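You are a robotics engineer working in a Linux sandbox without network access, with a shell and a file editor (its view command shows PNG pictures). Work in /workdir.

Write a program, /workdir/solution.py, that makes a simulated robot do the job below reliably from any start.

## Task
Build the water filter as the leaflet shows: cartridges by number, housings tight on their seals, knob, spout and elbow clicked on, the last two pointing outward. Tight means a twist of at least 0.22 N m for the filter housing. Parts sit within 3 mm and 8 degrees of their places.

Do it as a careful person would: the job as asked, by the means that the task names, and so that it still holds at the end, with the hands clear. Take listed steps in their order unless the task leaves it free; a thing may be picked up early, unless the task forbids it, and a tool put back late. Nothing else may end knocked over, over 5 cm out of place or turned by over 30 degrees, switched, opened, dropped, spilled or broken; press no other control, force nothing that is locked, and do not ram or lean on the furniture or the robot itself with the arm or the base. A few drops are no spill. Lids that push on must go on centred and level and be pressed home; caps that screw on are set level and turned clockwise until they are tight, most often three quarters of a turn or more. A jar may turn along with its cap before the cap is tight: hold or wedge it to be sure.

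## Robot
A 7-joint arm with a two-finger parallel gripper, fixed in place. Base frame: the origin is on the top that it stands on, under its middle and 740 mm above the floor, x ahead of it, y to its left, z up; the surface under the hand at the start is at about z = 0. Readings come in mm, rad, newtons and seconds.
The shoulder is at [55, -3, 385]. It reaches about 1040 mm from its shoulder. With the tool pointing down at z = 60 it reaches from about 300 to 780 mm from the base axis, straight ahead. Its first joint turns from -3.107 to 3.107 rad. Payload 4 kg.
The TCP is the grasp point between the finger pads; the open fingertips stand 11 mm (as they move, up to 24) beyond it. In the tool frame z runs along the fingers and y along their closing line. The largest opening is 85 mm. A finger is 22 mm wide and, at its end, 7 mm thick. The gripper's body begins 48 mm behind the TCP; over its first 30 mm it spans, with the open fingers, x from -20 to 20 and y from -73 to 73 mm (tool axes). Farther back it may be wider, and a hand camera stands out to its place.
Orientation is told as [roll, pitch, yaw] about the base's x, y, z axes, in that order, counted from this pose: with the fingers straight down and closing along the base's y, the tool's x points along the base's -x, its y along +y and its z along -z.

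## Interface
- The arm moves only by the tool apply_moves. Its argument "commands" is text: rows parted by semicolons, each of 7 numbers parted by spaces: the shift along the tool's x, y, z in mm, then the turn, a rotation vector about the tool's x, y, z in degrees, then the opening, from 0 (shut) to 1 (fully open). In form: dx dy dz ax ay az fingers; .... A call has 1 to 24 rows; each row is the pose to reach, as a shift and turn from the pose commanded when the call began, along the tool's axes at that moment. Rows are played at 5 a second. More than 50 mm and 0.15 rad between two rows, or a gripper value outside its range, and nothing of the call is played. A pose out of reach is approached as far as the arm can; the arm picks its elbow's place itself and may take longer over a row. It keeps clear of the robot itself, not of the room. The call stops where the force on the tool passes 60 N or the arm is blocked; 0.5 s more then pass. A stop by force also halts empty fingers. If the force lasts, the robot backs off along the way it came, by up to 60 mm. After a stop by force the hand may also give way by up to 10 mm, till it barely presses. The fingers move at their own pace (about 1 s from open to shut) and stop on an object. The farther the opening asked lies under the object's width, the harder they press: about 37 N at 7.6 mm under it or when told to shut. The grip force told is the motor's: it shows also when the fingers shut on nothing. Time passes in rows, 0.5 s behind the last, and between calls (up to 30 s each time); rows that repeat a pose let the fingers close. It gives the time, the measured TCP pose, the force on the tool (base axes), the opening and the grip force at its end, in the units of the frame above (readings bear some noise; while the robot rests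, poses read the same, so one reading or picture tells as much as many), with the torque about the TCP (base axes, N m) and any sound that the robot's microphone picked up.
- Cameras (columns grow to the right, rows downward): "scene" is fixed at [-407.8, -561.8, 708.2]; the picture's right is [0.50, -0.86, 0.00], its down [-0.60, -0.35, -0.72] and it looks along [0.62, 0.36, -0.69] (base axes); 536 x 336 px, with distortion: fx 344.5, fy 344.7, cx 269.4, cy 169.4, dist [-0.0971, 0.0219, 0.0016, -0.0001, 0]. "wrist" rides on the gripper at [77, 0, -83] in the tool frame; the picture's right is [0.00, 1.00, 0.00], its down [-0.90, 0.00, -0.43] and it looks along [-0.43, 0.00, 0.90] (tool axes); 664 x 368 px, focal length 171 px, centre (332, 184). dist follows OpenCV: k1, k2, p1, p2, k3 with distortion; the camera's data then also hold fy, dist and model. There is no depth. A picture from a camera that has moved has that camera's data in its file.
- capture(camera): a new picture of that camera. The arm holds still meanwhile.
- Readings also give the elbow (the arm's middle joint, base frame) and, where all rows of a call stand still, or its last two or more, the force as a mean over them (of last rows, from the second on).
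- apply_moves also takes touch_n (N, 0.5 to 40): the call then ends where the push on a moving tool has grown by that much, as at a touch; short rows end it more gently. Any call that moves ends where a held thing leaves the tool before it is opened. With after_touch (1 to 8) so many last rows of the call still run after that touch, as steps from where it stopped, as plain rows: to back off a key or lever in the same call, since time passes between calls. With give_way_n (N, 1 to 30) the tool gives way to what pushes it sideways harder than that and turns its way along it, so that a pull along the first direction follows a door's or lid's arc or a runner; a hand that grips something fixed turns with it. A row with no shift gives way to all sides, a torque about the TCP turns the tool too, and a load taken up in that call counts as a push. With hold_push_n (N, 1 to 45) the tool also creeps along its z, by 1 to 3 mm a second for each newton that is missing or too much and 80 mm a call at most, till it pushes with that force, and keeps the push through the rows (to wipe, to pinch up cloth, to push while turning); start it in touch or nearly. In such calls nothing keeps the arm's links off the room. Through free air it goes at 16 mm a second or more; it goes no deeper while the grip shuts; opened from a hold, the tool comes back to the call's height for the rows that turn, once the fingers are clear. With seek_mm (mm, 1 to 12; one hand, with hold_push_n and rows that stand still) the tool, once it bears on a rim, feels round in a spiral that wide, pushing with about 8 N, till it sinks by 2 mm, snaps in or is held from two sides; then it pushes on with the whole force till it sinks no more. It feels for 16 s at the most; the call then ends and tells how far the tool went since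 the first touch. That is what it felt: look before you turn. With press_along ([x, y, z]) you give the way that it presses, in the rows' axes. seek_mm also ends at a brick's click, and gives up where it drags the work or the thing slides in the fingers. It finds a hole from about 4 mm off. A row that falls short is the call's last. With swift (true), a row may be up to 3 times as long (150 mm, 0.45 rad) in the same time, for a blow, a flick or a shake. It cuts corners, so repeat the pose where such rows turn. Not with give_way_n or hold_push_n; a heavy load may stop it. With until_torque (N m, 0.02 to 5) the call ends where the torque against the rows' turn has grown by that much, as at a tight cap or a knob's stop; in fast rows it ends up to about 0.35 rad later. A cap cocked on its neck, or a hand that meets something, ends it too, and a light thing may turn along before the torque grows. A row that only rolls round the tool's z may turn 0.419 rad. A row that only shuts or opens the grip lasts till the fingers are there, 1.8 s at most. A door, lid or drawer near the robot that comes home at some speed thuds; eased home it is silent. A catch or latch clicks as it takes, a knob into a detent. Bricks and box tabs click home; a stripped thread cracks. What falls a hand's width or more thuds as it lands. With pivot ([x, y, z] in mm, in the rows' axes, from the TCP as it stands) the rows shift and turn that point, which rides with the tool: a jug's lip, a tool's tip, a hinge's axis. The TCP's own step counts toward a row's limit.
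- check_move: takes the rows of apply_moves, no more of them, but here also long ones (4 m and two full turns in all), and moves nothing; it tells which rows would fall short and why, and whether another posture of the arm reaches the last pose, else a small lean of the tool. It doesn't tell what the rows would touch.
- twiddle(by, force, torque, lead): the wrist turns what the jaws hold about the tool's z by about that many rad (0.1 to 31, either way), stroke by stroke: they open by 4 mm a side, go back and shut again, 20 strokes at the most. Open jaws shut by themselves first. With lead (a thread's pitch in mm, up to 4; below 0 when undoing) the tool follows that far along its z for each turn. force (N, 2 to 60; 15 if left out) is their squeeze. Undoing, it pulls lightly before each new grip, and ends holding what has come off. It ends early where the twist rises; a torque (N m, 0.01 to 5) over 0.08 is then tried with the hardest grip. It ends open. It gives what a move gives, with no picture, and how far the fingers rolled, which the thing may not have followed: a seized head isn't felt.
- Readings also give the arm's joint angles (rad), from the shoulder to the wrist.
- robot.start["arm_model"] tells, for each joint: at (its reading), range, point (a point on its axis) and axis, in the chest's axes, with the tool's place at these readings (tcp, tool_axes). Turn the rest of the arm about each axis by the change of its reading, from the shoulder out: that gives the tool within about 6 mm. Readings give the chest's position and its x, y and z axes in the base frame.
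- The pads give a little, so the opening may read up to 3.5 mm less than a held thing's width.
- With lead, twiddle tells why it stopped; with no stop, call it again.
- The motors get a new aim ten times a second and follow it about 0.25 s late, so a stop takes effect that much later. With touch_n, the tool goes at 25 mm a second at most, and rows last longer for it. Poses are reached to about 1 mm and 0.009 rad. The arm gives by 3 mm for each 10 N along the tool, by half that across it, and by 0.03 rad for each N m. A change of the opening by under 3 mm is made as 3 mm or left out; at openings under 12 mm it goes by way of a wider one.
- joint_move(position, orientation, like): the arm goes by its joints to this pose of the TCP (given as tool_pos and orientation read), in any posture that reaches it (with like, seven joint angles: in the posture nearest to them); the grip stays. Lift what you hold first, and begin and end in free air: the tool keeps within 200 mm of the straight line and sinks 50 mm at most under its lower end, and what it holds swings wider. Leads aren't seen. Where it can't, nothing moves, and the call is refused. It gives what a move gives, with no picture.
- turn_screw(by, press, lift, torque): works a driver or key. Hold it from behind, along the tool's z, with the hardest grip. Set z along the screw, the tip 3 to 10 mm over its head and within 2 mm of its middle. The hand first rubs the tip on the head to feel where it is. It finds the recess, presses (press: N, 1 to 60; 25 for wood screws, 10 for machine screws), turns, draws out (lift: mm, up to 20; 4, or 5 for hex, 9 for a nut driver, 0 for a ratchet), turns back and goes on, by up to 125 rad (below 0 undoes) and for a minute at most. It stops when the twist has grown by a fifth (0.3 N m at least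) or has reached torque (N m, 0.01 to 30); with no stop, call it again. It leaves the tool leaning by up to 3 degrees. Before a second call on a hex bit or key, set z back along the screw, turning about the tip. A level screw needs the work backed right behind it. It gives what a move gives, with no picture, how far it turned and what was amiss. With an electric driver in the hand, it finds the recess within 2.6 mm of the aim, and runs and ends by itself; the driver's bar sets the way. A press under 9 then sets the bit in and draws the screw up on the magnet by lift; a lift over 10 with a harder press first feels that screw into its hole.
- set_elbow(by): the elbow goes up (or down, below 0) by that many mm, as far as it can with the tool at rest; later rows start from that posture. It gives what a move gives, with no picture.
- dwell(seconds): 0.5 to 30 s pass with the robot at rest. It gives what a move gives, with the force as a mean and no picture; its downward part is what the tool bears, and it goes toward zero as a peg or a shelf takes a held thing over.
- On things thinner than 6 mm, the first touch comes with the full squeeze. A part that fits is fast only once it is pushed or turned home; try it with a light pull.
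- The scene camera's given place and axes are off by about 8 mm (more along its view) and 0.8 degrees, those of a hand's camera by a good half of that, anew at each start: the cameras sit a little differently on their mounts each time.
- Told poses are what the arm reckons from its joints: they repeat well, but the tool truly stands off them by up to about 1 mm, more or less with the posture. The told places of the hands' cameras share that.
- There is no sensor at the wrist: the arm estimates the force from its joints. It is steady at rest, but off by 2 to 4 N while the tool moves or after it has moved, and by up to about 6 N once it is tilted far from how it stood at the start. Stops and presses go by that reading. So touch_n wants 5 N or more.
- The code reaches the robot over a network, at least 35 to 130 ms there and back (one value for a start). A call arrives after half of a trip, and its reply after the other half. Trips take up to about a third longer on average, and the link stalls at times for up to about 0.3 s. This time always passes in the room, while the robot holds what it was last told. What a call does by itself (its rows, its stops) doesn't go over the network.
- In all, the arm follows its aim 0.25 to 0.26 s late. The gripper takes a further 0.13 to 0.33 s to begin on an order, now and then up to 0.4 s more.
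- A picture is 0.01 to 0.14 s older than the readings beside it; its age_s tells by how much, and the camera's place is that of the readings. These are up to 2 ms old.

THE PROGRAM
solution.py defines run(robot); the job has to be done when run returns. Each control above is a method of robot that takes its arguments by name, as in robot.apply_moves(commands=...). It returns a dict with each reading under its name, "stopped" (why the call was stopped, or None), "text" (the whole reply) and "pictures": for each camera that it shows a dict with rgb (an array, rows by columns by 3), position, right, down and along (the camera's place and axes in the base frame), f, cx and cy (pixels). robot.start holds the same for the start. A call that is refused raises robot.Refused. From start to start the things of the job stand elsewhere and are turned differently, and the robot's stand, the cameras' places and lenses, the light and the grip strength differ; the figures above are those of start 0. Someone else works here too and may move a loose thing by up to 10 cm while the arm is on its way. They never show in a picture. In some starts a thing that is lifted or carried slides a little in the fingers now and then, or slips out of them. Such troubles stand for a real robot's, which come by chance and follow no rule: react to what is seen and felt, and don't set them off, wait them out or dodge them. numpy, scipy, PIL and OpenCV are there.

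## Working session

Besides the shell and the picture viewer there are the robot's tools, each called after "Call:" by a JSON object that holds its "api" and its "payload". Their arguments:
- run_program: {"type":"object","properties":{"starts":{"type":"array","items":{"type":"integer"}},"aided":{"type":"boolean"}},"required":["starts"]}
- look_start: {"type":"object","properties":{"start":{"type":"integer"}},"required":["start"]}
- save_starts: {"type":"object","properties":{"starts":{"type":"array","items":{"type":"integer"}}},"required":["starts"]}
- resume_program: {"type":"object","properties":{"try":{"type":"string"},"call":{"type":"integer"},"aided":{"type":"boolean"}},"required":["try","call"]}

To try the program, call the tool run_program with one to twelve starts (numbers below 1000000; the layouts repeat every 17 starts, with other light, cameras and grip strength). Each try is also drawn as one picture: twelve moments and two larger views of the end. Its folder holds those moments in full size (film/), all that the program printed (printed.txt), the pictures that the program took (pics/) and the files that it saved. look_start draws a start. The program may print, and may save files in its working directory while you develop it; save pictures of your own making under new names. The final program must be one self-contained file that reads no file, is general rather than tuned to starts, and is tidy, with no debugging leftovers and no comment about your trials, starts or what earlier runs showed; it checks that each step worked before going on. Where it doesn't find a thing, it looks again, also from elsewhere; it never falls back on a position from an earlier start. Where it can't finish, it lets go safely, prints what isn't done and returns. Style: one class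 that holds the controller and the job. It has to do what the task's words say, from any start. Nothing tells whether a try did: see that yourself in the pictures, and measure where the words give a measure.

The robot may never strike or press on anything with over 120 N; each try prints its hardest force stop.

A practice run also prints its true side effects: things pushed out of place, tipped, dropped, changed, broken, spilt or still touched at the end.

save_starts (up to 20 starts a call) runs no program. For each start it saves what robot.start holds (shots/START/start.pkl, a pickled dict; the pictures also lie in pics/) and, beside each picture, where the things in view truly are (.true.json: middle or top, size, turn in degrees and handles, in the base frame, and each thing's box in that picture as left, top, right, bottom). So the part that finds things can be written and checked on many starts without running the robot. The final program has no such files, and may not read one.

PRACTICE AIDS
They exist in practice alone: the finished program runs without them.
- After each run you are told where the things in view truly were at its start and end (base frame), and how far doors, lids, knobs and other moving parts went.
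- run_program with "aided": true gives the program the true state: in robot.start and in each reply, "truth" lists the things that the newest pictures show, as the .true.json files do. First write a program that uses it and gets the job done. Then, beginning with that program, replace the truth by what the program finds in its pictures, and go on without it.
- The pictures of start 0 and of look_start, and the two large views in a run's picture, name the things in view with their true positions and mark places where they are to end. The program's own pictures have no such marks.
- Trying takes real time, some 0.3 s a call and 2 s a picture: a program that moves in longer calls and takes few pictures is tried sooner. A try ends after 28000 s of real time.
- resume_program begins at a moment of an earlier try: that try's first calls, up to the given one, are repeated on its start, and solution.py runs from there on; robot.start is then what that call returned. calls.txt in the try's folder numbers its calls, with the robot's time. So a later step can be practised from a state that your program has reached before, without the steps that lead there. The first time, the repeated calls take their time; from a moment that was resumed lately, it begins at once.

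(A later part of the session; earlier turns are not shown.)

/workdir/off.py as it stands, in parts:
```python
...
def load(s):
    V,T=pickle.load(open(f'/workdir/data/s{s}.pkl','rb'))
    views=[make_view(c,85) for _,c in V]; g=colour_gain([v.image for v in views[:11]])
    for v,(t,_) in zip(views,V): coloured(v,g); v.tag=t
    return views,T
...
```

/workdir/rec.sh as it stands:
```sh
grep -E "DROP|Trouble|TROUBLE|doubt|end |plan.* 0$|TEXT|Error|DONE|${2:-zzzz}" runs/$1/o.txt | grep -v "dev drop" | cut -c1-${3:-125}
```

```bash
cd /workdir && cat src/e_plan.py
```

```text
# ---------------------------------------------------------------------------- planning

MAP_CORNER, MAP_STEP = np.array([-550.0, -950.0]), 2.5
MAP_POINTS = lattice(*[corner + MAP_STEP * np.arange(n) for corner, n in zip(MAP_CORNER, (640, 760))],
                     [0])[:, :, 0]
MARGINS = {2.5: 300.0, 5.0: 2.5, 10.0: 0.8, 15.0: 0.35, 25.0: 0.12}    # and the cost of entering each
TOO_DEAR = 100.0
DETOUR = 7.0                            # the cost of setting a part down to take it anew
RUN_IN = 35.0                           # how far the hand goes along its own axis to take a part
STRADDLE = 48.0                         # an opening that passes a neck but not its seal
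STROKE = PI / 2                         # of the hand, when it turns a housing
LEAST_STEEP = 0.45                      # the sine of the fingers' slope
ALL_ROUND = range(0, 360, 10)
LEANS = (0, 6, 12, 18, 24, 30, 36, 42, 50)


def grip(point, width, bite, gap, price=0.0, turns=ALL_ROUND, leans=LEANS, rolls=(0,), pinch=0.0,
         kept=(1, 1), exact=True):
    """A way to hold a part: the hand's poses in the part's axes, at angles in degrees.

    The pads close on the point, where the part has this width, and their tips reach past it by
    the bite; gap is the opening on the way in, and pinch the one asked for to hold. kept tells
    whether lean and roll last while the part is held, or whether it rights itself between the
    pads. A grip that is not exact serves only to move a part to a free spot.
    """
    def hand(turn, lean, roll):
        place = carried(standing(0, 0, 0, turn), point) if turns is ALL_ROUND else point
        return hand_pose(place, turn, lean, roll) @ pose_of((0, 0, bite - fingertip(width)))

    angles = np.radians([(turn, lean, roll) for roll in np.unique([rolls, np.negative(rolls)])
                         for lean in np.unique([leans, np.negative(leans)]) for turn in turns])
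    return Record(point=point, width=width, gap=gap, pinch=pinch, exact=exact,
                  prices=price + 30 * (1 - kept[1]) * abs(angles[:, 2]),
                  takes=np.array([hand(*three) for three in angles]),
                  holds=np.array([hand(*three) for three in angles * (1, *kept)]))


def lying_grips(point, width, depth, gap, **angles):
    """Grips for a part on its side, with the fingers reaching a depth below the point."""
    leans = np.array([38, 46, 54, 72, 90, 108, 126])
    bites = (depth - 11 * abs(np.cos(np.radians(leans)))) / np.sin(np.radians(leans))
    return [grip(point, width, bite, gap, 3.0, leans=[lean], exact=False, **angles)
            for lean, bite in zip(leans, bites)]


CARTRIDGE_GRIPS = [grip((0, 0, 82), 34, 19, 52), *lying_grips((0, 0, 68), 34, 13, 48),
                   *lying_grips((0, 0, 32), 34, 13, 48)[3:]]
TURNING_GRIP = grip((0, 0, 106), 55, 13, 70, 1.0)
GRIPS = dict(
    sediment=CARTRIDGE_GRIPS, carbon=CARTRIDGE_GRIPS, mineral=CARTRIDGE_GRIPS,
    seal=[grip((0, side, 2 + 0.19 * lean), 6, 2, 18, lean / 2, leans=[lean], pinch=3.5)
          for side in (-24.6, 24.6) for lean in (0, 3, 6, 9, 12)]
    + [grip((0, 0, 2.5), 53, 7, 68, leans=range(0, 90, 10), pinch=50, kept=(0, 1), exact=False)],
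    housing=[grip((0, 0, 106), 55, 22, 70), TURNING_GRIP, *lying_grips((0, 0, 76), 50, 17, 66),
             *lying_grips((0, 0, 38), 50, 17, 66)[3:]],
    knob=[grip((0, 0, 16), 28, 12, 42), grip((0, 0, 18), 28, 7, 42, 2.0), *lying_grips((0, 0, 15), 28, 10.5, 42)],
    elbow=[grip((0, 0, 20), 26, 16, 40, 0.0, (-15, 0, 15, 165, 180, 195)),
           grip((0, 0, 24), 26, 12, 40, 1.0, (-15, 0, 15, 165, 180, 195)),
           grip((25, 0, 26), 16, 18, 32, 2.0, (0, 180), LEANS[:7], LEANS),
           grip((25, 0, 26), 16, 9, 32, 4.0, (0, 180), LEANS[:7], LEANS),
           grip((8.5, 0, 26), 43, 9, 55, 5.0, (90, 270)),
           *lying_grips((8.5, 0, 25), 43, 7.5, 55, turns=(90, 270), rolls=[11], kept=(1, 0))],
    spout=[grip((3, 0, 106), 8, 19, 30, 0.0, (0, 180), LEANS[:7], LEANS[:4], kept=(1, 0)),
           grip((7, 0, 117), 8, 12, 26, 2.0, (0, 180), LEANS[:7], LEANS[:4], kept=(1, 0)),
           grip((14, 0, 124), 8, 10, 22, 4.0, (0, 180), LEANS[:7], LEANS[:5], kept=(1, 0)),
           *lying_grips((0, 0, 16), 32, 12, 46, turns=(90, 270))])


def fixed_heights(world, points):
    """The top of the robot's stand, the seals' rest, the filter's base or the leaflet under each point."""
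    flat = points * [1, 1, 0]
    heights = np.where(distance_to_box(*PLATE, flat + (0, 0, 80)) < -12, PLATE[1][2], 0.0)
    for column in (SHOULDER[:2], MAST):
        heights[length(flat[..., :2] - column) < 50] = 500
    for pose, size, top in ((world.rest, REST_SIZE, REST_TOP - 1.5), (world.base, BASE_SIZE[:2], DECK)):
        if pose is not None:
            heights[(abs(local(pose, flat)[..., :2]) < size / 2).all(-1)] = top
    if world.leaflet is not None:
        x, y = np.moveaxis(local(world.leaflet, flat), -1, 0)[:2]
        sheet = (abs(x) < LEAFLET_WIDTH / 2 + 4) & (y > -4) & (y < 250)
        heights[sheet] = np.minimum((y[sheet] + 4) * LEAFLET_SLOPE, LEAFLET_HEIGHT)
    return heights


def cells_of(points):
    cells = ((points[..., :2] - MAP_CORNER) / MAP_STEP).round().astype(int)
    return tuple(np.moveaxis(np.clip(cells, 0, np.array(MAP_POINTS.shape[:2]) - 1), -1, 0))


def known_heights(world, without=None):
    """A map of the tops of all known things but one part and, for a seal on its seat, the necks."""
    heights = fixed_heights(world, MAP_POINTS).astype(np.float32)
    shapes = [(RODS[part.kind], part.pose) for part in world.parts if part is not without]
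    for_seal = without is not None and without.kind == 'seal'
    if not for_seal:
        heights = np.maximum(heights, 3)
    if not for_seal or without.seat is None:
        shapes.append((NECKS, world.base))
    for rods, pose in shapes:
        points = carried(pose, skin(rods, 1.7)[0])
        np.maximum.at(heights, cells_of(points), points[:, 2])
    return heights


def ground_of(world, without=None):
    """The height maps that the hand has to stay above: known things by margin, and clutter."""
    def widened(heights, margin):
        size = 2 * round(margin / MAP_STEP) + 1
        return cv2.dilate(heights, cv2.getStructuringElement(cv2.MORPH_ELLIPSE, (size, size)))

    heights = known_heights(world, without)
    return Record(known={margin: widened(heights, margin) for margin in MARGINS},
                  clutter=widened(world.clutter, 10))


def swept(poses, points):
    return points @ poses[:, :3, :3].transpose(0, 2, 1) + poses[:, None, :3, 3]


def pose_costs(ground, poses, gap, run_in=0.0):
    """How awkward each pose of the hand is; TOO_DEAR or more where it cannot be taken.

    The hand comes straight down, but for a last run-in along its own axis.
    """
    costs = np.full(len(poses), 100 * TOO_DEAR)
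    good = in_reach(poses) & (poses[:, 2, 2] < -LEAST_STEEP)
    poses, shape = poses[good], hand_points(gap)
    wrist = wrist_of(poses)
    roll = wrap(yaw_of(poses) - np.arctan2(wrist[:, 1], wrist[:, 0]))
    cost = ((PI - tilt_of(poses)) / 0.2) ** 1.5 + 0.15 * roll ** 2 + ramp(length(wrist), 300, NEAREST)
    points = np.array([swept(poses, shape), swept(poses, shape - (0, 0, run_in))])
    cells, heights = cells_of(points), points[..., 2].copy()
    points[1, ..., 2] = np.maximum(heights[1], PLATE[1][2])
    to_plate = np.full(heights.shape, np.inf)
    close = points[..., 0] < PLATE[1][0] + max(MARGINS)
    to_plate[close] = distance_to_box(*PLATE, points[close])
    behind_tips = ramp(fingertip(gap) - shape[:, 2], 5, 40)
    for margin, price in MARGINS.items():
        inside = (heights - margin * behind_tips < ground.known[margin][cells] - 0.01) | (to_plate < margin)
        cost += price * np.sqrt(inside.any(0).sum(1))
    costs[good] = cost + 0.5 * np.sqrt(np.minimum((heights < ground.clutter[cells] - 0.01).any(0).sum(1), 150))
    return costs


def free_spots(world, ground, part):
    """Poses to stand a part in: clear of things, amid where the parts first stood, and near it."""
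    spots = carried(world.base, lattice(np.arange(-440, 441, 40), np.arange(-200, 201, 40), [0]))
    spots = np.vstack([middle_of(part) * [1, 1, 0], spots.reshape(-1, 3)])
    tops = np.maximum(ground.known[25.0], ground.clutter)
    room = np.vstack([circle(28), circle(45 if is_lying(part.pose) else 0)])
    crowded = (tops[cells_of(spots[:, None] + room)] > 5).sum(1)
    outside = np.array([cv2.pointPolygonTest(world.field, tuple(spot[:2]), True) < -5 for spot in spots])
    remote = np.maximum(abs(length(spots[:, :2] - SHOULDER[:2]) - 450) - 110, 0)
    order = np.argsort(length(spots - part.pose[:3, 3]) + 4 * remote + 1000 * crowded + 5000 * outside)
    return np.array([standing(*spot, yaw) for spot in spots[order[:10]] for yaw in np.radians(ALL_ROUND[::3])])


def plan_carry(world, part, goal):
    """The cheapest grasp to take a part to its goal or, as a first stage, to a free spot.

    A part that need not point may arrive turned about its axis. One that lies where it cannot
    be stood up is first moved as it lies.
    """
    def staged(spots, next_hold, next_gap, extra):
        """Plans to leave the part at one of the spots, where it can be taken anew."""
        onward = DETOUR + extra + pose_costs(ground, spots @ next_hold, next_gap, RUN_IN)
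        too_flat = (spots[0] @ holds)[:, 2, 2] > -LEAST_STEEP
        for index in np.argsort(picks + TOO_DEAR * too_flat)[:12]:
            costs = onward + np.linspace(0, 1, len(spots))
            costs += picks[index] + pose_costs(ground, spots @ holds[index], grips[index].gap, RUN_IN)
            yield Record(part=part, grip=grips[index], take=takes[index], hold=holds[index],
                         cost=costs.min(), spot=spots[costs.argmin()])

    ground, kinds = ground_of(world, part), GRIPS[part.kind]
    grips = [g for g in kinds for _ in g.takes]
    takes, holds = np.vstack([g.takes for g in kinds]), np.vstack([g.holds for g in kinds])
    picks = np.hstack([g.prices + pose_costs(ground, part.pose @ g.takes, g.gap, RUN_IN) for g in kinds])
    for pose in world.tried:
        misfits = part.pose @ takes - pose
        picks += DETOUR * (length(misfits[:, :3, 3]) / 25 + length(misfits[:, :3, 0]) < 0.6)
    puts = np.hstack([g.prices + 2 * pose_costs(ground, goal @ g.holds, g.gap) if g.exact
                      else g.prices + np.inf for g in kinds])
    arrivals = np.arange(len(grips))
    if part.kind not in POINTING:
        count = len(ALL_ROUND)
        arrivals = np.repeat(arrivals[::count] + puts.reshape(-1, count).argmin(1), count)
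    best = (picks + puts[arrivals]).argmin()
    plans = [Record(part=part, grip=grips[best], take=takes[best], hold=holds[best], spot=None,
                    cost=picks[best] + puts[arrivals[best]],
                    turn=holds[arrivals[best]] @ np.linalg.inv(holds[best]))]
    if plans[0].cost > DETOUR + picks.min() + puts.min():
        spots = free_spots(world, ground, part)
        plans += staged(spots, holds[puts.argmin()], grips[puts.argmin()].gap, puts.min())
        if is_lying(part.pose):
            camera, across, fingers = (part.pose @ takes)[:, 2, :3].T
            righting = (0.1 * camera + 3 * abs(across) + fingers + (holds[:, 2, 2] > -LEAST_STEEP)).argmin()
            plans += staged(spots @ pose_of(middle_of(part) * (-1, -1, 0)) @ part.pose,
                            takes[righting], grips[righting].gap, 3 * DETOUR)
    return min(plans, key=lambda plan: plan.cost)


def spaced(poses, stride):
    """Rows along a finely sampled path: about stride mm each, shorter toward both ends."""
    turns = Rotation.from_matrix(poses[:, :3, :3])
    strides = np.maximum(length(np.diff(poses[:, :3, 3], axis=0)) / stride,
                         (turns[:-1].inv() * turns[1:]).magnitude() / 0.13)
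    along = np.r_[0, np.cumsum(strides + 1e-9)]
    count = int(np.ceil(along[-1] + 1.8))
    pace = np.minimum(1, 0.37 * np.minimum(np.arange(1, count + 1), np.arange(count, 0, -1)))
    stops = np.minimum(np.cumsum(pace) / pace.sum(), 1) * along[-1]
    places = np.transpose([np.interp(stops, along, poses[:, axis, 3]) for axis in range(3)])
    return [pose_of(place, turn) for place, turn in zip(places, Slerp(along, turns)(stops).as_rotvec())]


def arch(start, goal, height):
    """A path up to a height, round the robot at a distance from it, and down to the goal."""
    first, last = to_polar(start), to_polar(goal)
    corners = np.array([first, first, first, last, last, last])
    corners[1:5, 2] = height
    if abs(first - last)[[0, 3]].max() > 0.4:
        corners[2:4, 1] = np.maximum(corners[2:4, 1], 340)
    legs = [np.linspace(a, b, 2 + int(abs((b - a) * [400, 1, 1, 150, 300, 300]).max() / 10))
            for a, b in zip(corners, corners[1:])]
    return np.array([start] + [from_polar(polar) for polar in np.vstack(legs)[1:-1]] + [goal])


def route(ground, start, goal, shape):
    """The lowest arch that keeps these points of the hand and its load clear."""
    for height in np.arange(max(start[2, 3], goal[2, 3]), 480, 15):
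        path = arch(start, goal, height)
        points = swept(path[path[:, 2, 3] > height - 0.01], shape)
        cells = cells_of(points)
        tops = np.maximum(ground.known[15.0][cells], ground.clutter[cells])
        if (points[..., 2] > np.minimum(tops, LEAFLET_HEIGHT) + 18).all():
            break
    return path

def calibration_poses(base):
    """Poses of the hand low over the middle of the base, with the camera on four sides."""
    bearing = np.arctan2(*(base[:2, 3] - SHOULDER[:2])[::-1])
    return [hand_pose((*base[:2, 3], height), bearing + heading) @ pose_of((-30, 0, 0))
            for heading, height in ((-2.4, 200), (-0.8, 165), (0.8, 200), (2.4, 165))]


def overlook(point, height):
    """A pose of the hand that has the camera over a point and the wrist at an easy distance."""
    offset, (x, y) = 120, point[:2] - SHOULDER[:2]
    headings = np.array([0, 1.3, 2.4])
    across, ahead = offset * np.sin(headings), offset * np.cos(headings)
    radii = np.sqrt(np.maximum(x * x + y * y - across ** 2, 0)) - ahead
    best = (abs(radii - 480) + 25 * headings).argmin()
    radius = np.clip(radii[best], 320, 640)
    bearing = np.arctan2(y, x) - np.arctan2(across[best], radius + ahead[best])
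    return from_polar((np.clip(bearing, -2.3, 1.5), radius, height, headings[best], -0.2, 0))


def view_costs(world, poses, point):
    """How poorly the camera sees a point from each pose of the open hand, and the ways to the camera."""
    eyes = poses @ CAMERA
    x, y, z = np.array([local(eye, point) for eye in eyes]).T
    hidden = (abs(x) > z) | (y < -0.85 * z) | (y > 0.1 * z)
    return pose_costs(ground_of(world), poses, FULL_GAP) + z / 30 + 30 * hidden, eyes[:, :3, 3] - point


def close_poses(world, point):
    """Two easy poses that show a point from different sides, above any part whose place is not known."""
    level = max([point[2]] + [HEIGHTS[kind] for kind in RODS if is_lacking(world, kind)])
    poses = np.array([within_reach(hand_pose((*point[:2], height), heading) @ pose_of((-15, 0, 0)))
                      for height in (level + 80, level + 140, HIGH) for heading in np.radians(ALL_ROUND)])
    costs, ways = view_costs(world, poses, point)
    sides = unit(ways[:, :2])
    pairs = costs + costs[:, None] + 8 * np.maximum(sides @ sides.T, -0.5)
    return poses[list(np.unravel_index(pairs.argmin(), pairs.shape))]


def facing_pose(world, point, normal):
    """An easy pose that shows an upright face at a point."""
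    poses = np.array([within_reach(hand_pose(point + out * normal + (0, 0, height), heading))
                      for height in (60, 110, 170) for out in (0, 50, 100)
                      for heading in np.radians(ALL_ROUND[::2])])
    costs, ways = view_costs(world, poses, point)
    return poses[(costs - 25 * unit(ways) @ normal).argmin()]


def easiest(costs, poses, hand):
    return poses[(costs + 0.3 * abs(wrap(yaw_of(poses) - yaw_of(hand)))).argmin()]


def poses_onto(point, gap, leans):
    """Poses of the hand with the lowest edges of the fingertips level with a point, around it."""
    return np.array([hand_pose(point, heading, lean) @ pose_of((-11 * np.sign(lean), 0, -fingertip(gap)))
                     for lean in np.radians(np.unique([leans, np.negative(leans)]))
                     for heading in np.radians(ALL_ROUND)])


def press_pose(world, part, hand):
    """The easiest pose with the shut fingertips on top of a part."""
    poses = poses_onto(carried(part.pose, (0, 0, HEIGHTS[part.kind])), 0, LEANS)
    return easiest(pose_costs(ground_of(world, part), poses, 0), poses, hand)


def straddle_pose(world, seal, way):
    """The easiest pose with the fingertips on a seal astride its neck, closing about along a way."""
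    poses = poses_onto(carried(seal.pose, (0, 0, HEIGHTS['seal'])), STRADDLE, LEANS[:4])
    return poses[(pose_costs(ground_of(world, seal), poses, 70) - 20 * abs(poses[:, :3, 1] @ way)).argmin()]


def turning_pose(world, housing, hand):
    """The easiest grasp of a housing that allows a clockwise stroke."""
    poses = housing.pose @ TURNING_GRIP.holds
    costs = pose_costs(ground_of(world, housing), poses, TURNING_GRIP.gap).reshape(-1, len(ALL_ROUND))
    steps = round(STROKE / np.radians(ALL_ROUND.step))
    costs = np.max([np.roll(costs, step, 1) for step in range(steps + 1)], 0).ravel()
    return easiest(costs + 30 * (tilt_of(poses) < PI - 0.01), poses, hand)


def resting_place(world, load):
    """The easiest free place to stand the load."""
    ground = ground_of(world, load.part)
    spots = free_spots(world, ground, load.part)
    return spots[pose_costs(ground, spots @ np.linalg.inv(load.in_hand), load.gap).argmin()]


def move_base(world, pose):
    world.base = pose
    for part in world.parts:
        if part.seat is not None:
            part.pose = pose @ part.seat
```

```bash
cd /workdir && ./rec.sh 032_start6 | tail -50
```

```text
 56 doubt sediment 1.16 0.72 [-208.5 7.39 50] 0 true [-0.4 0.5 0] tilt 0
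Trouble: no carbon was found
146 TROUBLE 0 [308 -44.7 179.2] [178 94 50] tilt 0;
178 doubt carbon inf 0.02 [-1.71 15.6 92] 0 true [-134.2 221.1 -42] tilt 0
183 doubt carbon 0.61 0.76 [-218.6 -126.5 50] 0 true [0.6 -0.4 0] tilt 0
Trouble: the knob does not sit as it should
346 TROUBLE 0 [261.9 -273.7 84.8] [220 -308 14] tilt 90;
379 doubt knob inf 0.17 [167.4 -45.4 55] 0 true [-23.9 -13.7 -41] tilt 90
383 doubt knob 1.61 0.85 [181 -68.8 13.8] 1.57 true [-0.1 -0.8 0.2] tilt 90
385 end knob 0 0.91 
388 end knob 26 1.08 
388 plan knob 353 [0 0 15] [-1.25 422.5 29.4 2.54 -0.31 0] 0
Trouble: the hand cannot get at the knob
389 TROUBLE 1 [215.7 -320.1 73.8] [220 -308 14] tilt 90;
423 doubt knob inf 0 [145.9 -27.4 55] 0 true [-42.6 -34.6 -41] tilt 90
427 doubt knob 1.6 0.88 [180.7 -69.2 13.8] 1.57 true [0.2 -1.1 0.2] tilt 90
429 end knob 0 1.49 
432 end knob 26 1.09 
432 plan knob 51.2 [0 0 15] [-1.26 424.1 29.4 2.52 -0.31 0] 0
446 plan knob 32.1 [0 0 15] [-1.33 515.6 29.1 -1.07 0.63 -0] 0
491 DROP elbow
496 TROUBLE 0 [259.6 179.5 112.5] [202 236 11] tilt 90;
529 doubt elbow inf 0.26 [-140.3 -6.47 60] 0 true [-85 230.9 -49] tilt 90 yaw -57
533 doubt elbow 1.54 0.83 [-361.1 -94 12.8] 1.57 true [-0.2 0.6 -0.2] tilt 90 yaw -2
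533 plan elbow 37 [8.5 0 25] [1.23 459.2 28.3 0.21 0.62 -0.04] 0
577 TEXT apply_moves ['out of reach, approached as far as the arm can: row 14 (row 14: joint 6, 7 at its end (1 is at the sho
Trouble: the arm did not get where it should
578 TROUBLE 0 [218.1 -357.4 219.1] [154 -386 65] tilt 0;
581 TEXT apply_moves ['out of reach, approached as far as the arm can: row 2 (row 2: joint 6, 7 at its end (1 is at the shoul
Trouble: the arm did not get where it should
582 TROUBLE 1 [216.2 -356.3 276.3] [154 -386 65] tilt 0;
584 TEXT apply_moves ['out of reach, approached as far as the arm can: row 4 (row 4: joint 6, 7 at its end (1 is at the shoul
585 TEXT apply_moves ['out of reach, approached as far as the arm can: row 2 (row 2: joint 6, 7 at its end (1 is at the shoul
Trouble: the arm did not get where it should
586 TROUBLE 2 [212.6 -354.9 322.6] [154 -386 65] tilt 0;
588 TEXT apply_moves ['out of reach, approached as far as the arm can: row 3 (row 3: joint 6, 7 at its end (1 is at the shoul
621 doubt spout inf 0.21 [149.5 26.8 107.9] 0 true [-161 -87.8 -42.9] tilt 0 yaw -74
627 doubt spout 1.32 0.64 [257.1 -113.9 65.9] 0 true [-0.3 0.2 -0.9] tilt 0 yaw -1
628 TEXT apply_moves ['out of reach, approached as far as the arm can: row 21 (row 21: joint 6, 7 at its end (1 is at the sho
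Trouble: row 1 steps farther than a row can; nothing moved
630 TROUBLE 3 [168 -381.6 220.8] [154 -386 65] tilt 0;
633 TEXT apply_moves ['out of reach, approached as far as the arm can: row 2 (row 2: joint 6, 7 at its end (1 is at the shoul
Trouble: the arm did not get where it should
634 TROUBLE 4 [166 -380.4 277.8] [154 -386 65] tilt 0;
636 TEXT apply_moves ['out of reach, approached as far as the arm can: row 3 (row 3: joint 6, 7 at its end (1 is at the shoul
637 TEXT apply_moves ['out of reach, approached as far as the arm can: row 2 (row 2: joint 6, 7 at its end (1 is at the shoul
641 DONE sed 0 car 1 min 1 hou 1 hou 1 hou 1 kno 1 elb 1/y-1 spo 188/y-78
```

```bash
cd /workdir && cat calls.py off.py | head -60; cat > jt.py <<'E'
import sys,pickle,numpy as np
st,L=pickle.load(open(f'runs/{sys.argv[1]}/log.pkl','rb'))
for i in range(int(sys.argv[2]),min(len(L),int(sys.argv[3]))):
    n,k,r=L[i]
    if n=='capture' or isinstance(r,str): continue
    print(i+1,n[:9],np.round(r['tool_pos']),np.round(r['orientation'],2),np.round(r['joint angles'],2),np.round(r['elbow']))
E
python jt.py 032_start6 530 592
```

```text
import sys
exec(open('/workdir/off.py').read())
def calls(d,a,b,w=90):
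    S,L=getlog(d)
    for i in range(a,b+1):
        n,k,r=L[i-1]
        if isinstance(r,str): print(i,n,r[:w]); continue
        if 'tool_pos' not in r: print(i,n); continue
        print(i,n[:5],{a:b for a,b in k.items() if a!='commands'} or '',k.get('commands','').count(';')+1,np.round(r['tool_pos'],1),'F',np.round(r['force'],0),'gap %.1f/%.0f'%(r['finger_gap'],r['finger_force']),str(r['stopped'] or '')[:w],r.get('heard') or '')
if __name__=='__main__': calls(sys.argv[1],int(sys.argv[2]),int(sys.argv[3]),int((sys.argv+[90])[4]))
import glob,pickle,sys,time
VERB=[1]
def DBG(*a):
    if VERB[0]: print('   ',*[np.round(x,2) if not isinstance(x,str) else x for x in a])
for f in sorted(glob.glob('/workdir/src/*.py')): exec(compile(open(f).read(),f,'exec'))
np.set_printoptions(precision=2,suppress=True,linewidth=220)
STARTS=[0,18]+list(range(2,17))
def load(s):
    V,T=pickle.load(open(f'/workdir/data/s{s}.pkl','rb'))
    views=[make_view(c,85) for _,c in V]; g=colour_gain([v.image for v in views[:11]])
    for v,(t,_) in zip(views,V): coloured(v,g); v.tag=t
    return views,T
def tiles(ims,n):
    ims=list(ims)
    while len(ims)%n: ims.append(ims[0]*0)
    return np.vstack([np.hstack(ims[i:i+n]) for i in range(0,len(ims),n)])
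def loadc(s):
    V,T=load(s); m,q=pickle.load(open('/workdir/data/cal.pkl','rb'))[s]
    for v in V: mounted(v,m)
    return V,T,q
COL=dict(wood=(20,60,110),white=(255,255,255),blue=(255,80,0),green=(0,255,0),red=(0,0,255),black=(160,0,160))
def comp(M): return np.clip(sum(m[...,None]*np.array(c) for m,c in zip(M,COL.values())),0,255).astype(np.uint8)
NAME={'filter housing':'housing','mineral cartridge':'mineral','sediment cartridge':'sediment','carbon cartridge':'carbon','housing seal':'seal','flow knob':'knob','inlet elbow':'elbow','gooseneck spout':'spout'}
def tpose(t):
    k=NAME[t['name']]; p=standing(*t['centre'][:2],t['foot_top_z'][0],np.radians(t['yaw']))
    return k,(p@standing(8.5,0,0,PI) if k=='elbow' else p@standing(-19.5,0) if k=='spout' else p)
def tparts(T): return [tpose(t) for t in T if t['name'] in NAME]
def crop(v,k,pose,size=300,draw=True):
    P=np.vstack([carried(pose,e+circle(r.radius,0,24)[:,:2]@r.sides) for r in RODS[k] for e in (r.start,r.end)]); uv=project(v,P)
    c=(uv.max(0)+uv.min(0))/2; s=size/((uv.max(0)-uv.min(0)).max()*1.15+8)
    M=np.array([[s,0,size/2-s*c[0]],[0,s,size/2-s*c[1]]]); im=cv2.warpAffine(np.ascontiguousarray(v.image[:,:,::-1]),M,(size,size),flags=cv2.INTER_CUBIC)
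    if draw:
        for p in (uv-c)*s+size/2: cv2.circle(im,(int(round(p[0])),int(round(p[1]))),1,(0,255,255),-1)
    return im
def getlog(d=None):
    d=d or sorted(glob.glob('/workdir/runs/*'))[-1]
    if not d.startswith('/'): d=sorted(glob.glob('/workdir/runs/*'+d))[-1]
    return pickle.load(open(d+'/log.pkl','rb'))
def meas(r):
    T=pose_of(r['tool_pos']); T[:3,:3]=Rotation.from_euler('xyz',r['orientation']).as_matrix()*[-1,1,-1]; return T
def SIX(T): return np.r_[T[:3,3],Rotation.from_matrix(T[:3,:3]).as_rotvec(degrees=True)]
def pic(L,i):
    p=dict(L[i-1][2]['pictures']['wrist']); p['rgb']=cv2.imdecode(p['rgb'],1); return p
def show(specs,box=(232,100,432,300),z=2,n=3,g=1):
    ims=[]
    for L,i in specs:
        im=cv2.resize(pic(L,i)['rgb'][box[1]:box[3],box[0]:box[2],::-1],None,fx=z,fy=z,interpolation=cv2.INTER_CUBIC); im=(255*(im/255.)**g).astype(np.uint8); cv2.putText(im,str(i),(3,14),0,.5,(0,255,255)); ims.append(im)
    cv2.imwrite('/workdir/v/a.png',tiles(ims,n))
532 apply_mov [217. 222. 117.] [ 0.   -0.   -1.04] [ 0.75  0.6  -0.26  2.42  0.82  0.2   0.31] [236. 157. 733.]
534 apply_mov [203. 275. 114.] [ 0.04 -0.62 -1.7 ] [ 1.09  0.93 -0.25  1.74  0.36  1.14 -0.1 ] [222. 295. 638.]
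536 apply_mov [203. 273.  61.] [ 0.04 -0.62 -1.69] [ 1.1   1.04 -0.22  1.73  0.39  1.04 -0.12] [229. 321. 598.]
538 apply_mov [203. 272.  56.] [ 0.04 -0.62 -1.69] [ 1.1   1.05 -0.22  1.73  0.39  1.03 -0.12] [230. 323. 595.]
539 apply_mov [203. 252.  28.] [ 0.04 -0.62 -1.69] [ 1.1   1.1  -0.2   1.78  0.42  0.94 -0.14] [235. 331. 577.]
540 apply_mov [203. 252.  29.] [ 0.04 -0.62 -1.69] [ 1.1   1.1  -0.2   1.78  0.42  0.94 -0.14] [235. 331. 578.]
541 apply_mov [204. 273.  57.] [ 0.04 -0.61 -1.69] [ 1.1   1.05 -0.22  1.73  0.39  1.03 -0.12] [230. 322. 596.]
542 apply_mov [372. 168. 102.] [-0.    0.94  2.62] [ 1.93  1.35  0.92  2.3  -0.33  0.11 -1.6 ] [-77. 388. 474.]
543 apply_mov [372. 165.  72.] [0.   0.94 2.62] [ 1.91  1.42  0.86  2.27 -0.37  0.08 -1.63] [-72. 395. 445.]
544 set_elbow [372. 165.  72.] [0.   0.94 2.62] [ 1.85  1.35  0.77  2.27  0.92  0.12 -2.91] [-45. 398. 472.]
545 apply_mov [372. 166.  35.] [-0.    0.94  2.62] [ 1.87  1.47  0.76  2.22  0.6   0.07 -2.67] [-56. 403. 423.]
546 apply_mov [372. 166.  35.] [-0.    0.94  2.62] [ 1.87  1.47  0.76  2.22  0.6   0.07 -2.67] [-56. 403. 422.]
547 apply_mov [336. 186.  65.] [-0.    0.94  2.62] [ 1.92  1.33  0.7   2.22  0.57  0.23 -2.64] [-76. 386. 482.]
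548 apply_mov [400. 172. 128.] [-0.1  -0.1  -2.09] [ 0.89  0.78  0.67  1.94  2.48 -0.82 -1.92] [254. 229. 680.]
550 apply_mov [402. 170.  75.] [-0.1  -0.1  -2.21] [ 0.82  0.89  0.58  1.96  2.35 -0.71 -1.92] [290. 235. 647.]
552 apply_mov [401. 169.  67.] [-0.1  -0.1  -2.22] [ 0.81  0.9   0.57  1.96  2.34 -0.69 -1.9 ] [295. 236. 642.]
553 apply_mov [397. 168.  33.] [-0.1  -0.1  -2.22] [ 0.77  0.97  0.51  1.96  2.26 -0.61 -1.84] [314. 240. 619.]
554 apply_mov [397. 168.  33.] [-0.1  -0.1  -2.22] [ 0.77  0.97  0.51  1.96  2.26 -0.61 -1.84] [314. 240. 619.]
555 apply_mov [401. 169.  67.] [-0.1  -0.1  -2.22] [ 0.81  0.91  0.58  1.96  2.33 -0.7  -1.9 ] [294. 238. 641.]
556 apply_mov [307.  43. 119.] [-0.1 -0.1 -1.6] [ 0.6   0.62  0.47  2.39  2.59 -0.36 -1.27] [268. 135. 725.]
558 apply_mov [308.  42. 118.] [-0.1 -0.1 -1.6] [ 0.6   0.63  0.46  2.38  2.59 -0.36 -1.26] [269. 135. 724.]
559 apply_mov [309.  43. 118.] [-0.1 -0.1 -1.6] [ 0.6   0.63  0.47  2.38  2.59 -0.36 -1.27] [269. 136. 724.]
560 apply_mov [308.  43.  76.] [-0.1 -0.1 -1.6] [ 0.47  0.75  0.29  2.39  2.46 -0.2  -1.18] [320. 125. 691.]
561 apply_mov [308.  43.  75.] [-0.1 -0.1 -1.6] [ 0.47  0.75  0.29  2.39  2.46 -0.2  -1.18] [320. 125. 691.]
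562 apply_mov [308.  43. 125.] [-0.1 -0.1 -1.6] [ 0.64  0.61  0.52  2.38  2.57 -0.4  -1.25] [259. 140. 728.]
563 apply_mov [307.   2. 140.] [-0.    0.   -1.57] [ 0.25  0.48  0.32  2.49  2.48 -0.24 -0.89] [253.  43. 756.]
565 apply_mov [399.  39. 200.] [-0.   -0.    2.24] [ 1.01  0.86  1.45  2.17  2.14 -1.11 -3.06] [241. 269. 654.]
566 apply_mov [302.  31. 140.] [ 0.   -0.    1.92] [ 1.    1.43  1.87  2.53  1.9  -1.63 -2.81] [296. 345. 438.]
567 set_elbow [302.  31. 140.] [ 0.   -0.    1.92] [ 1.03  1.06  1.55  2.53  1.86 -1.15 -2.94] [261. 312. 583.]
569 apply_mov [408.  26. 170.] [ 0.    0.09 -1.82] [ 0.89  1.16  1.62  2.21  1.88 -1.45 -0.51] [315. 293. 547.]
570 apply_mov [305.  25. 138.] [ 0.   0.1 -1.4] [ 0.87  1.12  1.57  2.51  1.87 -1.31  0.18] [313. 285. 564.]
571 set_elbow [305.  25. 139.] [ 0.   0.1 -1.4] [ 0.68  0.68  1.02  2.51  1.92 -0.71 -0.02] [274. 164. 708.]
572 apply_mov [306.  25. 124.] [ 0.   0.1 -1.4] [ 0.65  0.73  0.97  2.51  1.82 -0.7   0.06] [292. 165. 695.]
573 apply_mov [306.  26. 104.] [ 0.   0.1 -1.4] [ 0.6   0.8   0.9   2.52  1.68 -0.7   0.17] [315. 166. 675.]
574 apply_mov [306.  26. 103.] [ 0.   0.1 -1.4] [ 0.6   0.8   0.89  2.52  1.66 -0.69  0.19] [316. 166. 675.]
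575 apply_mov [305.  25. 125.] [ 0.   0.1 -1.4] [ 0.63  0.71  0.94  2.51  1.83 -0.68  0.04] [289. 158. 701.]
576 apply_mov [ 357. -246.  220.] [-0.    0.05  2.42] [ 0.2   0.99  1.59  2.06  2.06 -1.31 -2.06] [411.  60. 610.]
577 apply_mov [ 218. -357.  219.] [-0.    0.01  0.75] [-0.41  1.56  2.12  2.    1.83 -2.05 -3.06] [ 440. -181.  386.]
579 apply_mov [ 218. -357.  219.] [-0.    0.01  0.75] [-0.41  1.55  2.12  2.    1.83 -2.05 -3.06] [ 440. -181.  387.]
580 apply_mov [ 218. -357.  264.] [-0.    0.01  0.75] [-0.41  1.45  2.16  1.94  1.93 -2.05 -3.06] [ 438. -180.  430.]
581 apply_mov [ 216. -356.  276.] [-0.    0.01  0.75] [-0.41  1.42  2.17  1.92  1.96 -2.05 -3.06] [ 437. -179.  442.]
583 apply_mov [ 216. -356.  276.] [-0.    0.01  0.75] [-0.41  1.42  2.17  1.92  1.96 -2.05 -3.06] [ 437. -179.  442.]
584 apply_mov [ 215. -356.  305.] [-0.    0.01  0.76] [-0.41  1.36  2.2   1.88  2.01 -2.06 -3.06] [ 433. -177.  469.]
585 apply_mov [ 213. -355.  323.] [-0.01  0.01  0.76] [-0.4   1.31  2.2   1.86  2.04 -2.05 -3.06] [ 429. -173.  489.]
587 apply_mov [ 213. -355.  322.] [-0.01  0.01  0.77] [-0.4   1.31  2.2   1.86  2.04 -2.05 -3.06] [ 429. -173.  489.]
588 apply_mov [ 211. -354.  338.] [-0.01  0.01  0.77] [-0.4   1.27  2.21  1.83  2.07 -2.06 -3.06] [ 426. -172.  503.]
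589 apply_mov [ 211. -354.  340.] [-0.01  0.01  0.78] [-0.4   1.27  2.21  1.83  2.07 -2.06 -3.06] [ 426. -171.  505.]
590 set_elbow [ 210. -354.  339.] [-0.01  0.01  0.78] [-0.4   1.27  2.21  1.83  2.07 -2.06 -3.06] [ 426. -171.  505.]
591 apply_mov [  79. -474.  340.] [0.   0.2  2.79] [-0.86  0.81  1.52  1.61  2.15 -1.6  -1.07] [ 254. -242.  670.]
592 set_elbow [  79. -474.  340.] [0.   0.2  2.79] [-1.28  0.44  0.56  1.6   2.68 -1.18 -1.52] [ 106. -174.  765.]
```

```bash
cd /workdir && python - <<'E'
import pickle,numpy as np
st,L=pickle.load(open('runs/032_start6/log.pkl','rb'))
print(L[576][2]['text'][:900])
print(st['arm_model'])
E
```

```text
time_s: 1286.0
tool_pos: [218.1, -357.4, 219.1]
orientation: [-0.001, 0.012, 0.751]
force: [0.4, -0.7, 0.4]
moment: [0.02, 0.09, -0.03]
finger_gap: 30.0
finger_force: 0.1
joint angles: [-0.408, 1.555, 2.122, 1.997, 1.834, -2.049, -3.058]
elbow: [440.2, -181.1, 385.9]
out of reach, approached as far as the arm can: row 14 (row 14: joint 6, 7 at its end (1 is at the shoulder); short by 13.0 mm and 0.14 rad)
joints allow a turn about the tool's z of: [0.0, -6.283]
chest position: [0.0, -0.1, 384.6]
chest axes: [[1.0, 0.0, 0.0], [0.0, 1.0, 0.0], [0.0, 0.0, 1.0]]
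{'at': [0.34802, 0.6353, 0.93724, 1.48877, -0.52255, 1.28282, -2.49634], 'range': [[-3.05433, 3.05433], [-2.19911, 2.19911], [-3.05433, 3.05433], [0.03491, 2.53073], [-3.05433, 3.05433], [-2.04204, 2.04204], [-3.05433, 3.05433]], 'point': [[60.0, 0.0, -128.3], [61.8, -5.1, 0.0], [181.4, 31.5, 169.4], [301.3, 79.1, 335.7], [463.6, -36.1, 273.4], [544.9, -97.0, 243.3], [545.0, -96.8, 75.8]], 'axis': [[0.0, 0.0, 1.0], [-0.341, 0.94, 0.0], [-0.5578, -0.2024, -0.8049], [0.4078, 0.7778, -0.4782], [-0.7661, 0.5764, 0.2842], [0.6013, 0.799, 0.0004], [-0.0001, -0.0003, 1.0]], 'slides': [False, False, False, False, False, False, False], 'tcp': [545.0, -96.8, -66.2], 'tool_axes': [[-1.0, -0.0001, -0.0001], [-0.0001, 1.0, 0.0003], [0.0001, 0.0003, -1.0]]}
```

```bash
cd /workdir && python - <<'E'
import pickle,numpy as np,glob
for d in sorted(glob.glob('runs/0[12][0-9]_*')+glob.glob('runs/03*')):
    try: st,L=pickle.load(open(d+'/log.pkl','rb'))
    except Exception: continue
    J=np.array([r['joint angles'] for n,k,r in L if isinstance(r,dict) and 'joint angles' in r])
    if len(J)<150: continue
    if J[:,5].min()<0.3 or abs(J[:,4]).max()>1.3: print(d[5:],len(J),'j6 min',J[:,5].min(),'j5 max',abs(J[:,4]).max(),'j7',abs(J[:,6]).max(),'j3',abs(J[:,2]).max(), 'n neg',(J[:,5]<0).sum())
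E
```

```text
016_start1 328 j6 min 0.258 j5 max 0.698 j7 2.707 j3 0.784 n neg 0
017_start1 157 j6 min 0.188 j5 max 0.838 j7 2.503 j3 1.112 n neg 0
018_start1 226 j6 min 0.236 j5 max 0.428 j7 1.213 j3 0.262 n neg 0
019_start9 191 j6 min 0.094 j5 max 1.426 j7 2.529 j3 1.134 n neg 0
020_start0 292 j6 min -0.117 j5 max 1.042 j7 2.524 j3 1.272 n neg 6
020_start1 243 j6 min -0.169 j5 max 1.29 j7 2.503 j3 1.115 n neg 4
020_start3 329 j6 min -0.061 j5 max 0.958 j7 2.52 j3 0.929 n neg 2
020_start8 291 j6 min -0.065 j5 max 0.885 j7 2.615 j3 1.178 n neg 6
022_start11 193 j6 min -0.03 j5 max 1.3 j7 3.074 j3 2.054 n neg 2
022_start12 335 j6 min -0.091 j5 max 0.935 j7 2.834 j3 1.185 n neg 2
022_start13 332 j6 min 0.042 j5 max 1.232 j7 2.688 j3 1.578 n neg 0
022_start14 278 j6 min 0.227 j5 max 1.88 j7 2.498 j3 0.883 n neg 0
022_start15 327 j6 min 0.045 j5 max 1.546 j7 2.841 j3 1.332 n neg 0
022_start2 344 j6 min 0.101 j5 max 1.929 j7 2.613 j3 1.11 n neg 0
022_start7 277 j6 min -0.389 j5 max 0.841 j7 3.04 j3 1.367 n neg 6
022_start9 205 j6 min 0.216 j5 max 0.787 j7 2.63 j3 1.147 n neg 0
024_start11 269 j6 min -0.031 j5 max 1.215 j7 2.986 j3 2.213 n neg 2
024_start13 228 j6 min 0.04 j5 max 0.948 j7 2.466 j3 1.07 n neg 0
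024_start15 201 j6 min -0.286 j5 max 1.101 j7 2.67 j3 1.332 n neg 8
024_start9 262 j6 min 0.112 j5 max 1.435 j7 2.529 j3 1.131 n neg 0
025_start104 193 j6 min 0.281 j5 max 0.812 j7 2.56 j3 1.18 n neg 0
025_start107 270 j6 min -0.321 j5 max 1.367 j7 2.555 j3 1.243 n neg 6
025_start108 370 j6 min -0.248 j5 max 1.075 j7 2.74 j3 1.183 n neg 7
025_start111 271 j6 min -0.03 j5 max 1.436 j7 2.564 j3 1.063 n neg 2
025_start112 272 j6 min -0.731 j5 max 1.211 j7 2.887 j3 1.351 n neg 10
025_start115 278 j6 min -0.021 j5 max 1.222 j7 2.435 j3 1.3 n neg 2
025_start118 290 j6 min -0.049 j5 max 1.237 j7 2.663 j3 1.375 n neg 2
025_start15 276 j6 min 0.084 j5 max 1.548 j7 2.548 j3 1.332 n neg 0
026_start0 168 j6 min 0.079 j5 max 2.08 j7 2.496 j3 1.122 n neg 0
026_start12 174 j6 min 0.15 j5 max 1.023 j7 2.836 j3 1.079 n neg 0
026_start3 177 j6 min -0.168 j5 max 0.789 j7 2.52 j3 0.888 n neg 7
026_start7 181 j6 min 0.14 j5 max 1.101 j7 2.737 j3 2.597 n neg 0
027_start1 449 j6 min -1.194 j5 max 1.688 j7 2.951 j3 1.744 n neg 31
027_start13 441 j6 min -0.236 j5 max 0.946 j7 2.566 j3 1.161 n neg 7
027_start14 439 j6 min -0.403 j5 max 2.187 j7 2.967 j3 2.168 n neg 6
027_start5 253 j6 min -0.202 j5 max 1.449 j7 3.081 j3 1.197 n neg 8
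027_start9 380 j6 min 0.154 j5 max 0.848 j7 2.578 j3 1.131 n neg 0
032_start13 259 j6 min -0.255 j5 max 0.941 j7 2.648 j3 1.318 n neg 3
032_start16 200 j6 min -0.061 j5 max 1.319 j7 2.574 j3 1.447 n neg 9
032_start2 625 j6 min -0.808 j5 max 1.995 j7 2.613 j3 3.075 n neg 18
032_start5 219 j6 min 0.098 j5 max 1.244 j7 2.494 j3 1.26 n neg 0
032_start6 457 j6 min -2.061 j5 max 3.068 j7 3.065 j3 2.208 n neg 85
032_start9 235 j6 min -0.068 j5 max 0.789 j7 2.527 j3 1.133 n neg 7
```

```bash
cd /workdir && python - <<'E'
import pickle,numpy as np,glob
for d in ['024_start11','022_start7','026_start7','027_start14','032_start2']:
    st,L=pickle.load(open('runs/'+d+'/log.pkl','rb'))
    print(d, st['joint angles']); last=-9; c=0
    for i,(n,k,r) in enumerate(L):
        if isinstance(r,dict) and 'joint angles' in r and n!='capture':
            J=np.array(r['joint angles'])
            if abs(J[2])>1.7 or abs(J[4])>1.9 or abs(J[6])>2.95:
                if c<9: print('  ',i+1,n[:6],np.round(r['tool_pos']),np.round(r['orientation'],2),np.round(J,2),np.round(r['elbow']))
                c+=1
E
grep -n "joint_move" -r src src_v1 src_v2 dev | head
```

```text
024_start11 [-1.208, 0.468, 0.066, 1.436, -0.031, 1.236, -1.862]
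   197 twiddl [ 199. -192.  162.] [-0.01 -0.01 -2.61] [-0.16  1.65  2.21  2.52 -1.06  1.98 -2.99] [471. -83. 347.]
   198 twiddl [ 199. -191.  162.] [-0.    0.01  0.19] [ 0.01  1.17  1.78  2.53 -1.17  1.34 -0.43] [449.  -8. 545.]
   199 apply_ [ 199. -191.  198.] [-0.    0.01  0.19] [ 0.07  1.09  1.9   2.49 -1.03  1.37 -0.5 ] [437.  11. 573.]
   200 apply_ [ 199. -191.  197.] [0.   0.01 0.65] [ 0.08  1.01  1.83  2.48 -1.02  1.26 -0.1 ] [420.  17. 602.]
   201 apply_ [ 199. -192.  232.] [0.   0.02 0.64] [ 0.15  0.95  1.94  2.43 -0.9   1.31 -0.19] [405.  38. 624.]
022_start7 [1.23, 0.41, -0.122, 1.67, 0.056, 1.065, 1.772]
   290 set_el [208. 117. 116.] [ 0.    0.73 -1.12] [-0.58  0.95 -0.39  2.5  -0.73  0.32  3.04] [ 341. -192.  632.]
   292 apply_ [210. 117. 117.] [ 0.    0.73 -1.12] [-0.59  0.95 -0.41  2.49 -0.7   0.32  3.  ] [ 339. -195.  633.]
026_start7 [1.23, 0.41, -0.122, 1.67, 0.056, 1.065, 1.772]
   261 apply_ [151. -79. 340.] [ 0.   -0.   -1.57] [-2.36  0.7  -2.45  2.36  0.44  1.37  1.26] [-141. -177.  710.]
   262 set_el [152. -79. 340.] [-0.   -0.   -1.57] [-2.98  0.49 -2.6   2.37  0.27  1.22  1.8 ] [-137.  -15.  757.]
   266 apply_ [563. 433. 341.] [-0.   -0.   -1.56] [-2.28 -1.08 -2.09  0.44 -0.9   1.82  1.12] [292. 292. 580.]
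   267 apply_ [500. 560. 114.] [ 0.   -0.   -1.23] [-2.1  -1.39 -2.17  0.48 -0.95  1.48  1.26] [255. 366. 457.]
   269 apply_ [479. 576. 115.] [ 0.   -0.    2.97] [-2.05 -1.41 -2.02  0.46 -1.1   1.52 -0.85] [238. 377. 446.]
027_start14 [0.059, 0.513, 0.716, 1.421, -0.339, 1.332, -2.471]
   590 apply_ [ 641. -184.   62.] [0.   0.91 2.2 ] [ 0.07  1.14  0.05  1.83  2.03  0.78 -2.96] [441.  21. 562.]
   592 apply_ [ 639. -185.   49.] [0.   0.91 2.24] [-0.02  1.17 -0.05  1.84  2.14  0.87 -2.97] [447. -15. 550.]
   593 apply_ [ 655. -207.   26.] [0.   0.91 2.24] [-0.15  1.24 -0.16  1.76  2.18  0.92 -2.87] [452. -64. 524.]
   594 apply_ [ 656. -207.   27.] [0.   0.91 2.24] [-0.15  1.24 -0.16  1.76  2.19  0.93 -2.88] [452. -64. 524.]
   596 apply_ [ 656. -207.   27.] [0.   0.91 2.24] [-0.15  1.24 -0.16  1.76  2.19  0.93 -2.88] [452. -64. 524.]
   597 apply_ [ 656. -207.   72.] [0.   0.91 2.24] [-0.15  1.13 -0.17  1.81  2.13  0.9  -2.81] [435. -64. 565.]
   599 apply_ [ -92. -233.  340.] [-0.    0.2  -3.04] [-3.06  1.25 -2.17  1.96  0.84  1.84  0.93] [-338.  -17.  521.]
   600 set_el [ -92. -233.  340.] [-0.    0.2  -3.04] [-3.06  1.25 -2.17  1.96  0.84  1.84  0.93] [-338.  -18.  522.]
   602 apply_ [ -95. -435.  340.] [-0.    0.2  -2.75] [-2.62  1.13 -1.71  1.36  0.95  1.78  1.53] [-273. -179.  570.]
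032_start2 [0.363, 0.539, 0.857, 1.438, -0.408, 1.347, -2.63]
   363 apply_ [   5. -154.  272.] [ 0.   -0.    0.17] [-0.14  0.42  2.28  2.51 -0.39  0.95 -0.27] [231. -41. 767.]
   364 set_el [   5. -154.  272.] [ 0.   -0.    0.17] [ 0.32  0.24  2.53  2.51 -0.18  0.84 -0.62] [162.  17. 793.]
   370 apply_ [ 430. -258.  196.] [-0.   -0.   -2.62] [ 1.81 -0.94  1.96  1.82  0.98  1.12  0.31] [ 153. -323.  639.]
   371 set_el [ 429. -258.  196.] [ 0.   -0.   -2.62] [ 2.17 -0.63  2.69  1.81  0.38  0.79  0.84] [ 215. -193.  726.]
   373 apply_ [ 442. -235.  195.] [-0.    0.    1.57] [ 2.23 -0.63  2.68  1.82  0.38  0.77 -1.31] [ 224. -184.  726.]
   375 apply_ [  50. -466.  195.] [-0.   -0.    0.53] [ 1.18 -0.67  2.66  1.75  0.4   0.82 -1.32] [ -21. -245.  717.]
   377 apply_ [  24. -466.  195.] [0.   0.   2.62] [ 0.85 -0.86  2.13  1.76  0.85  1.02  0.43] [-137. -246.  664.]
   378 set_el [  24. -466.  196.] [0.   0.   2.62] [ 1.16 -0.66  2.71  1.75  0.36  0.81  0.85] [ -26. -241.  719.]
   380 apply_ [ 202. -100.  256.] [-0.    0.   -2.45] [ 1.5   0.16  2.36  2.53 -0.17  0.74  1.68] [ 81.  69. 800.]
dev/lib0.py:37:        s.last=s.r.joint_move(position=[float(x) for x in p],orientation=[float(x) for x in o],**k)
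```

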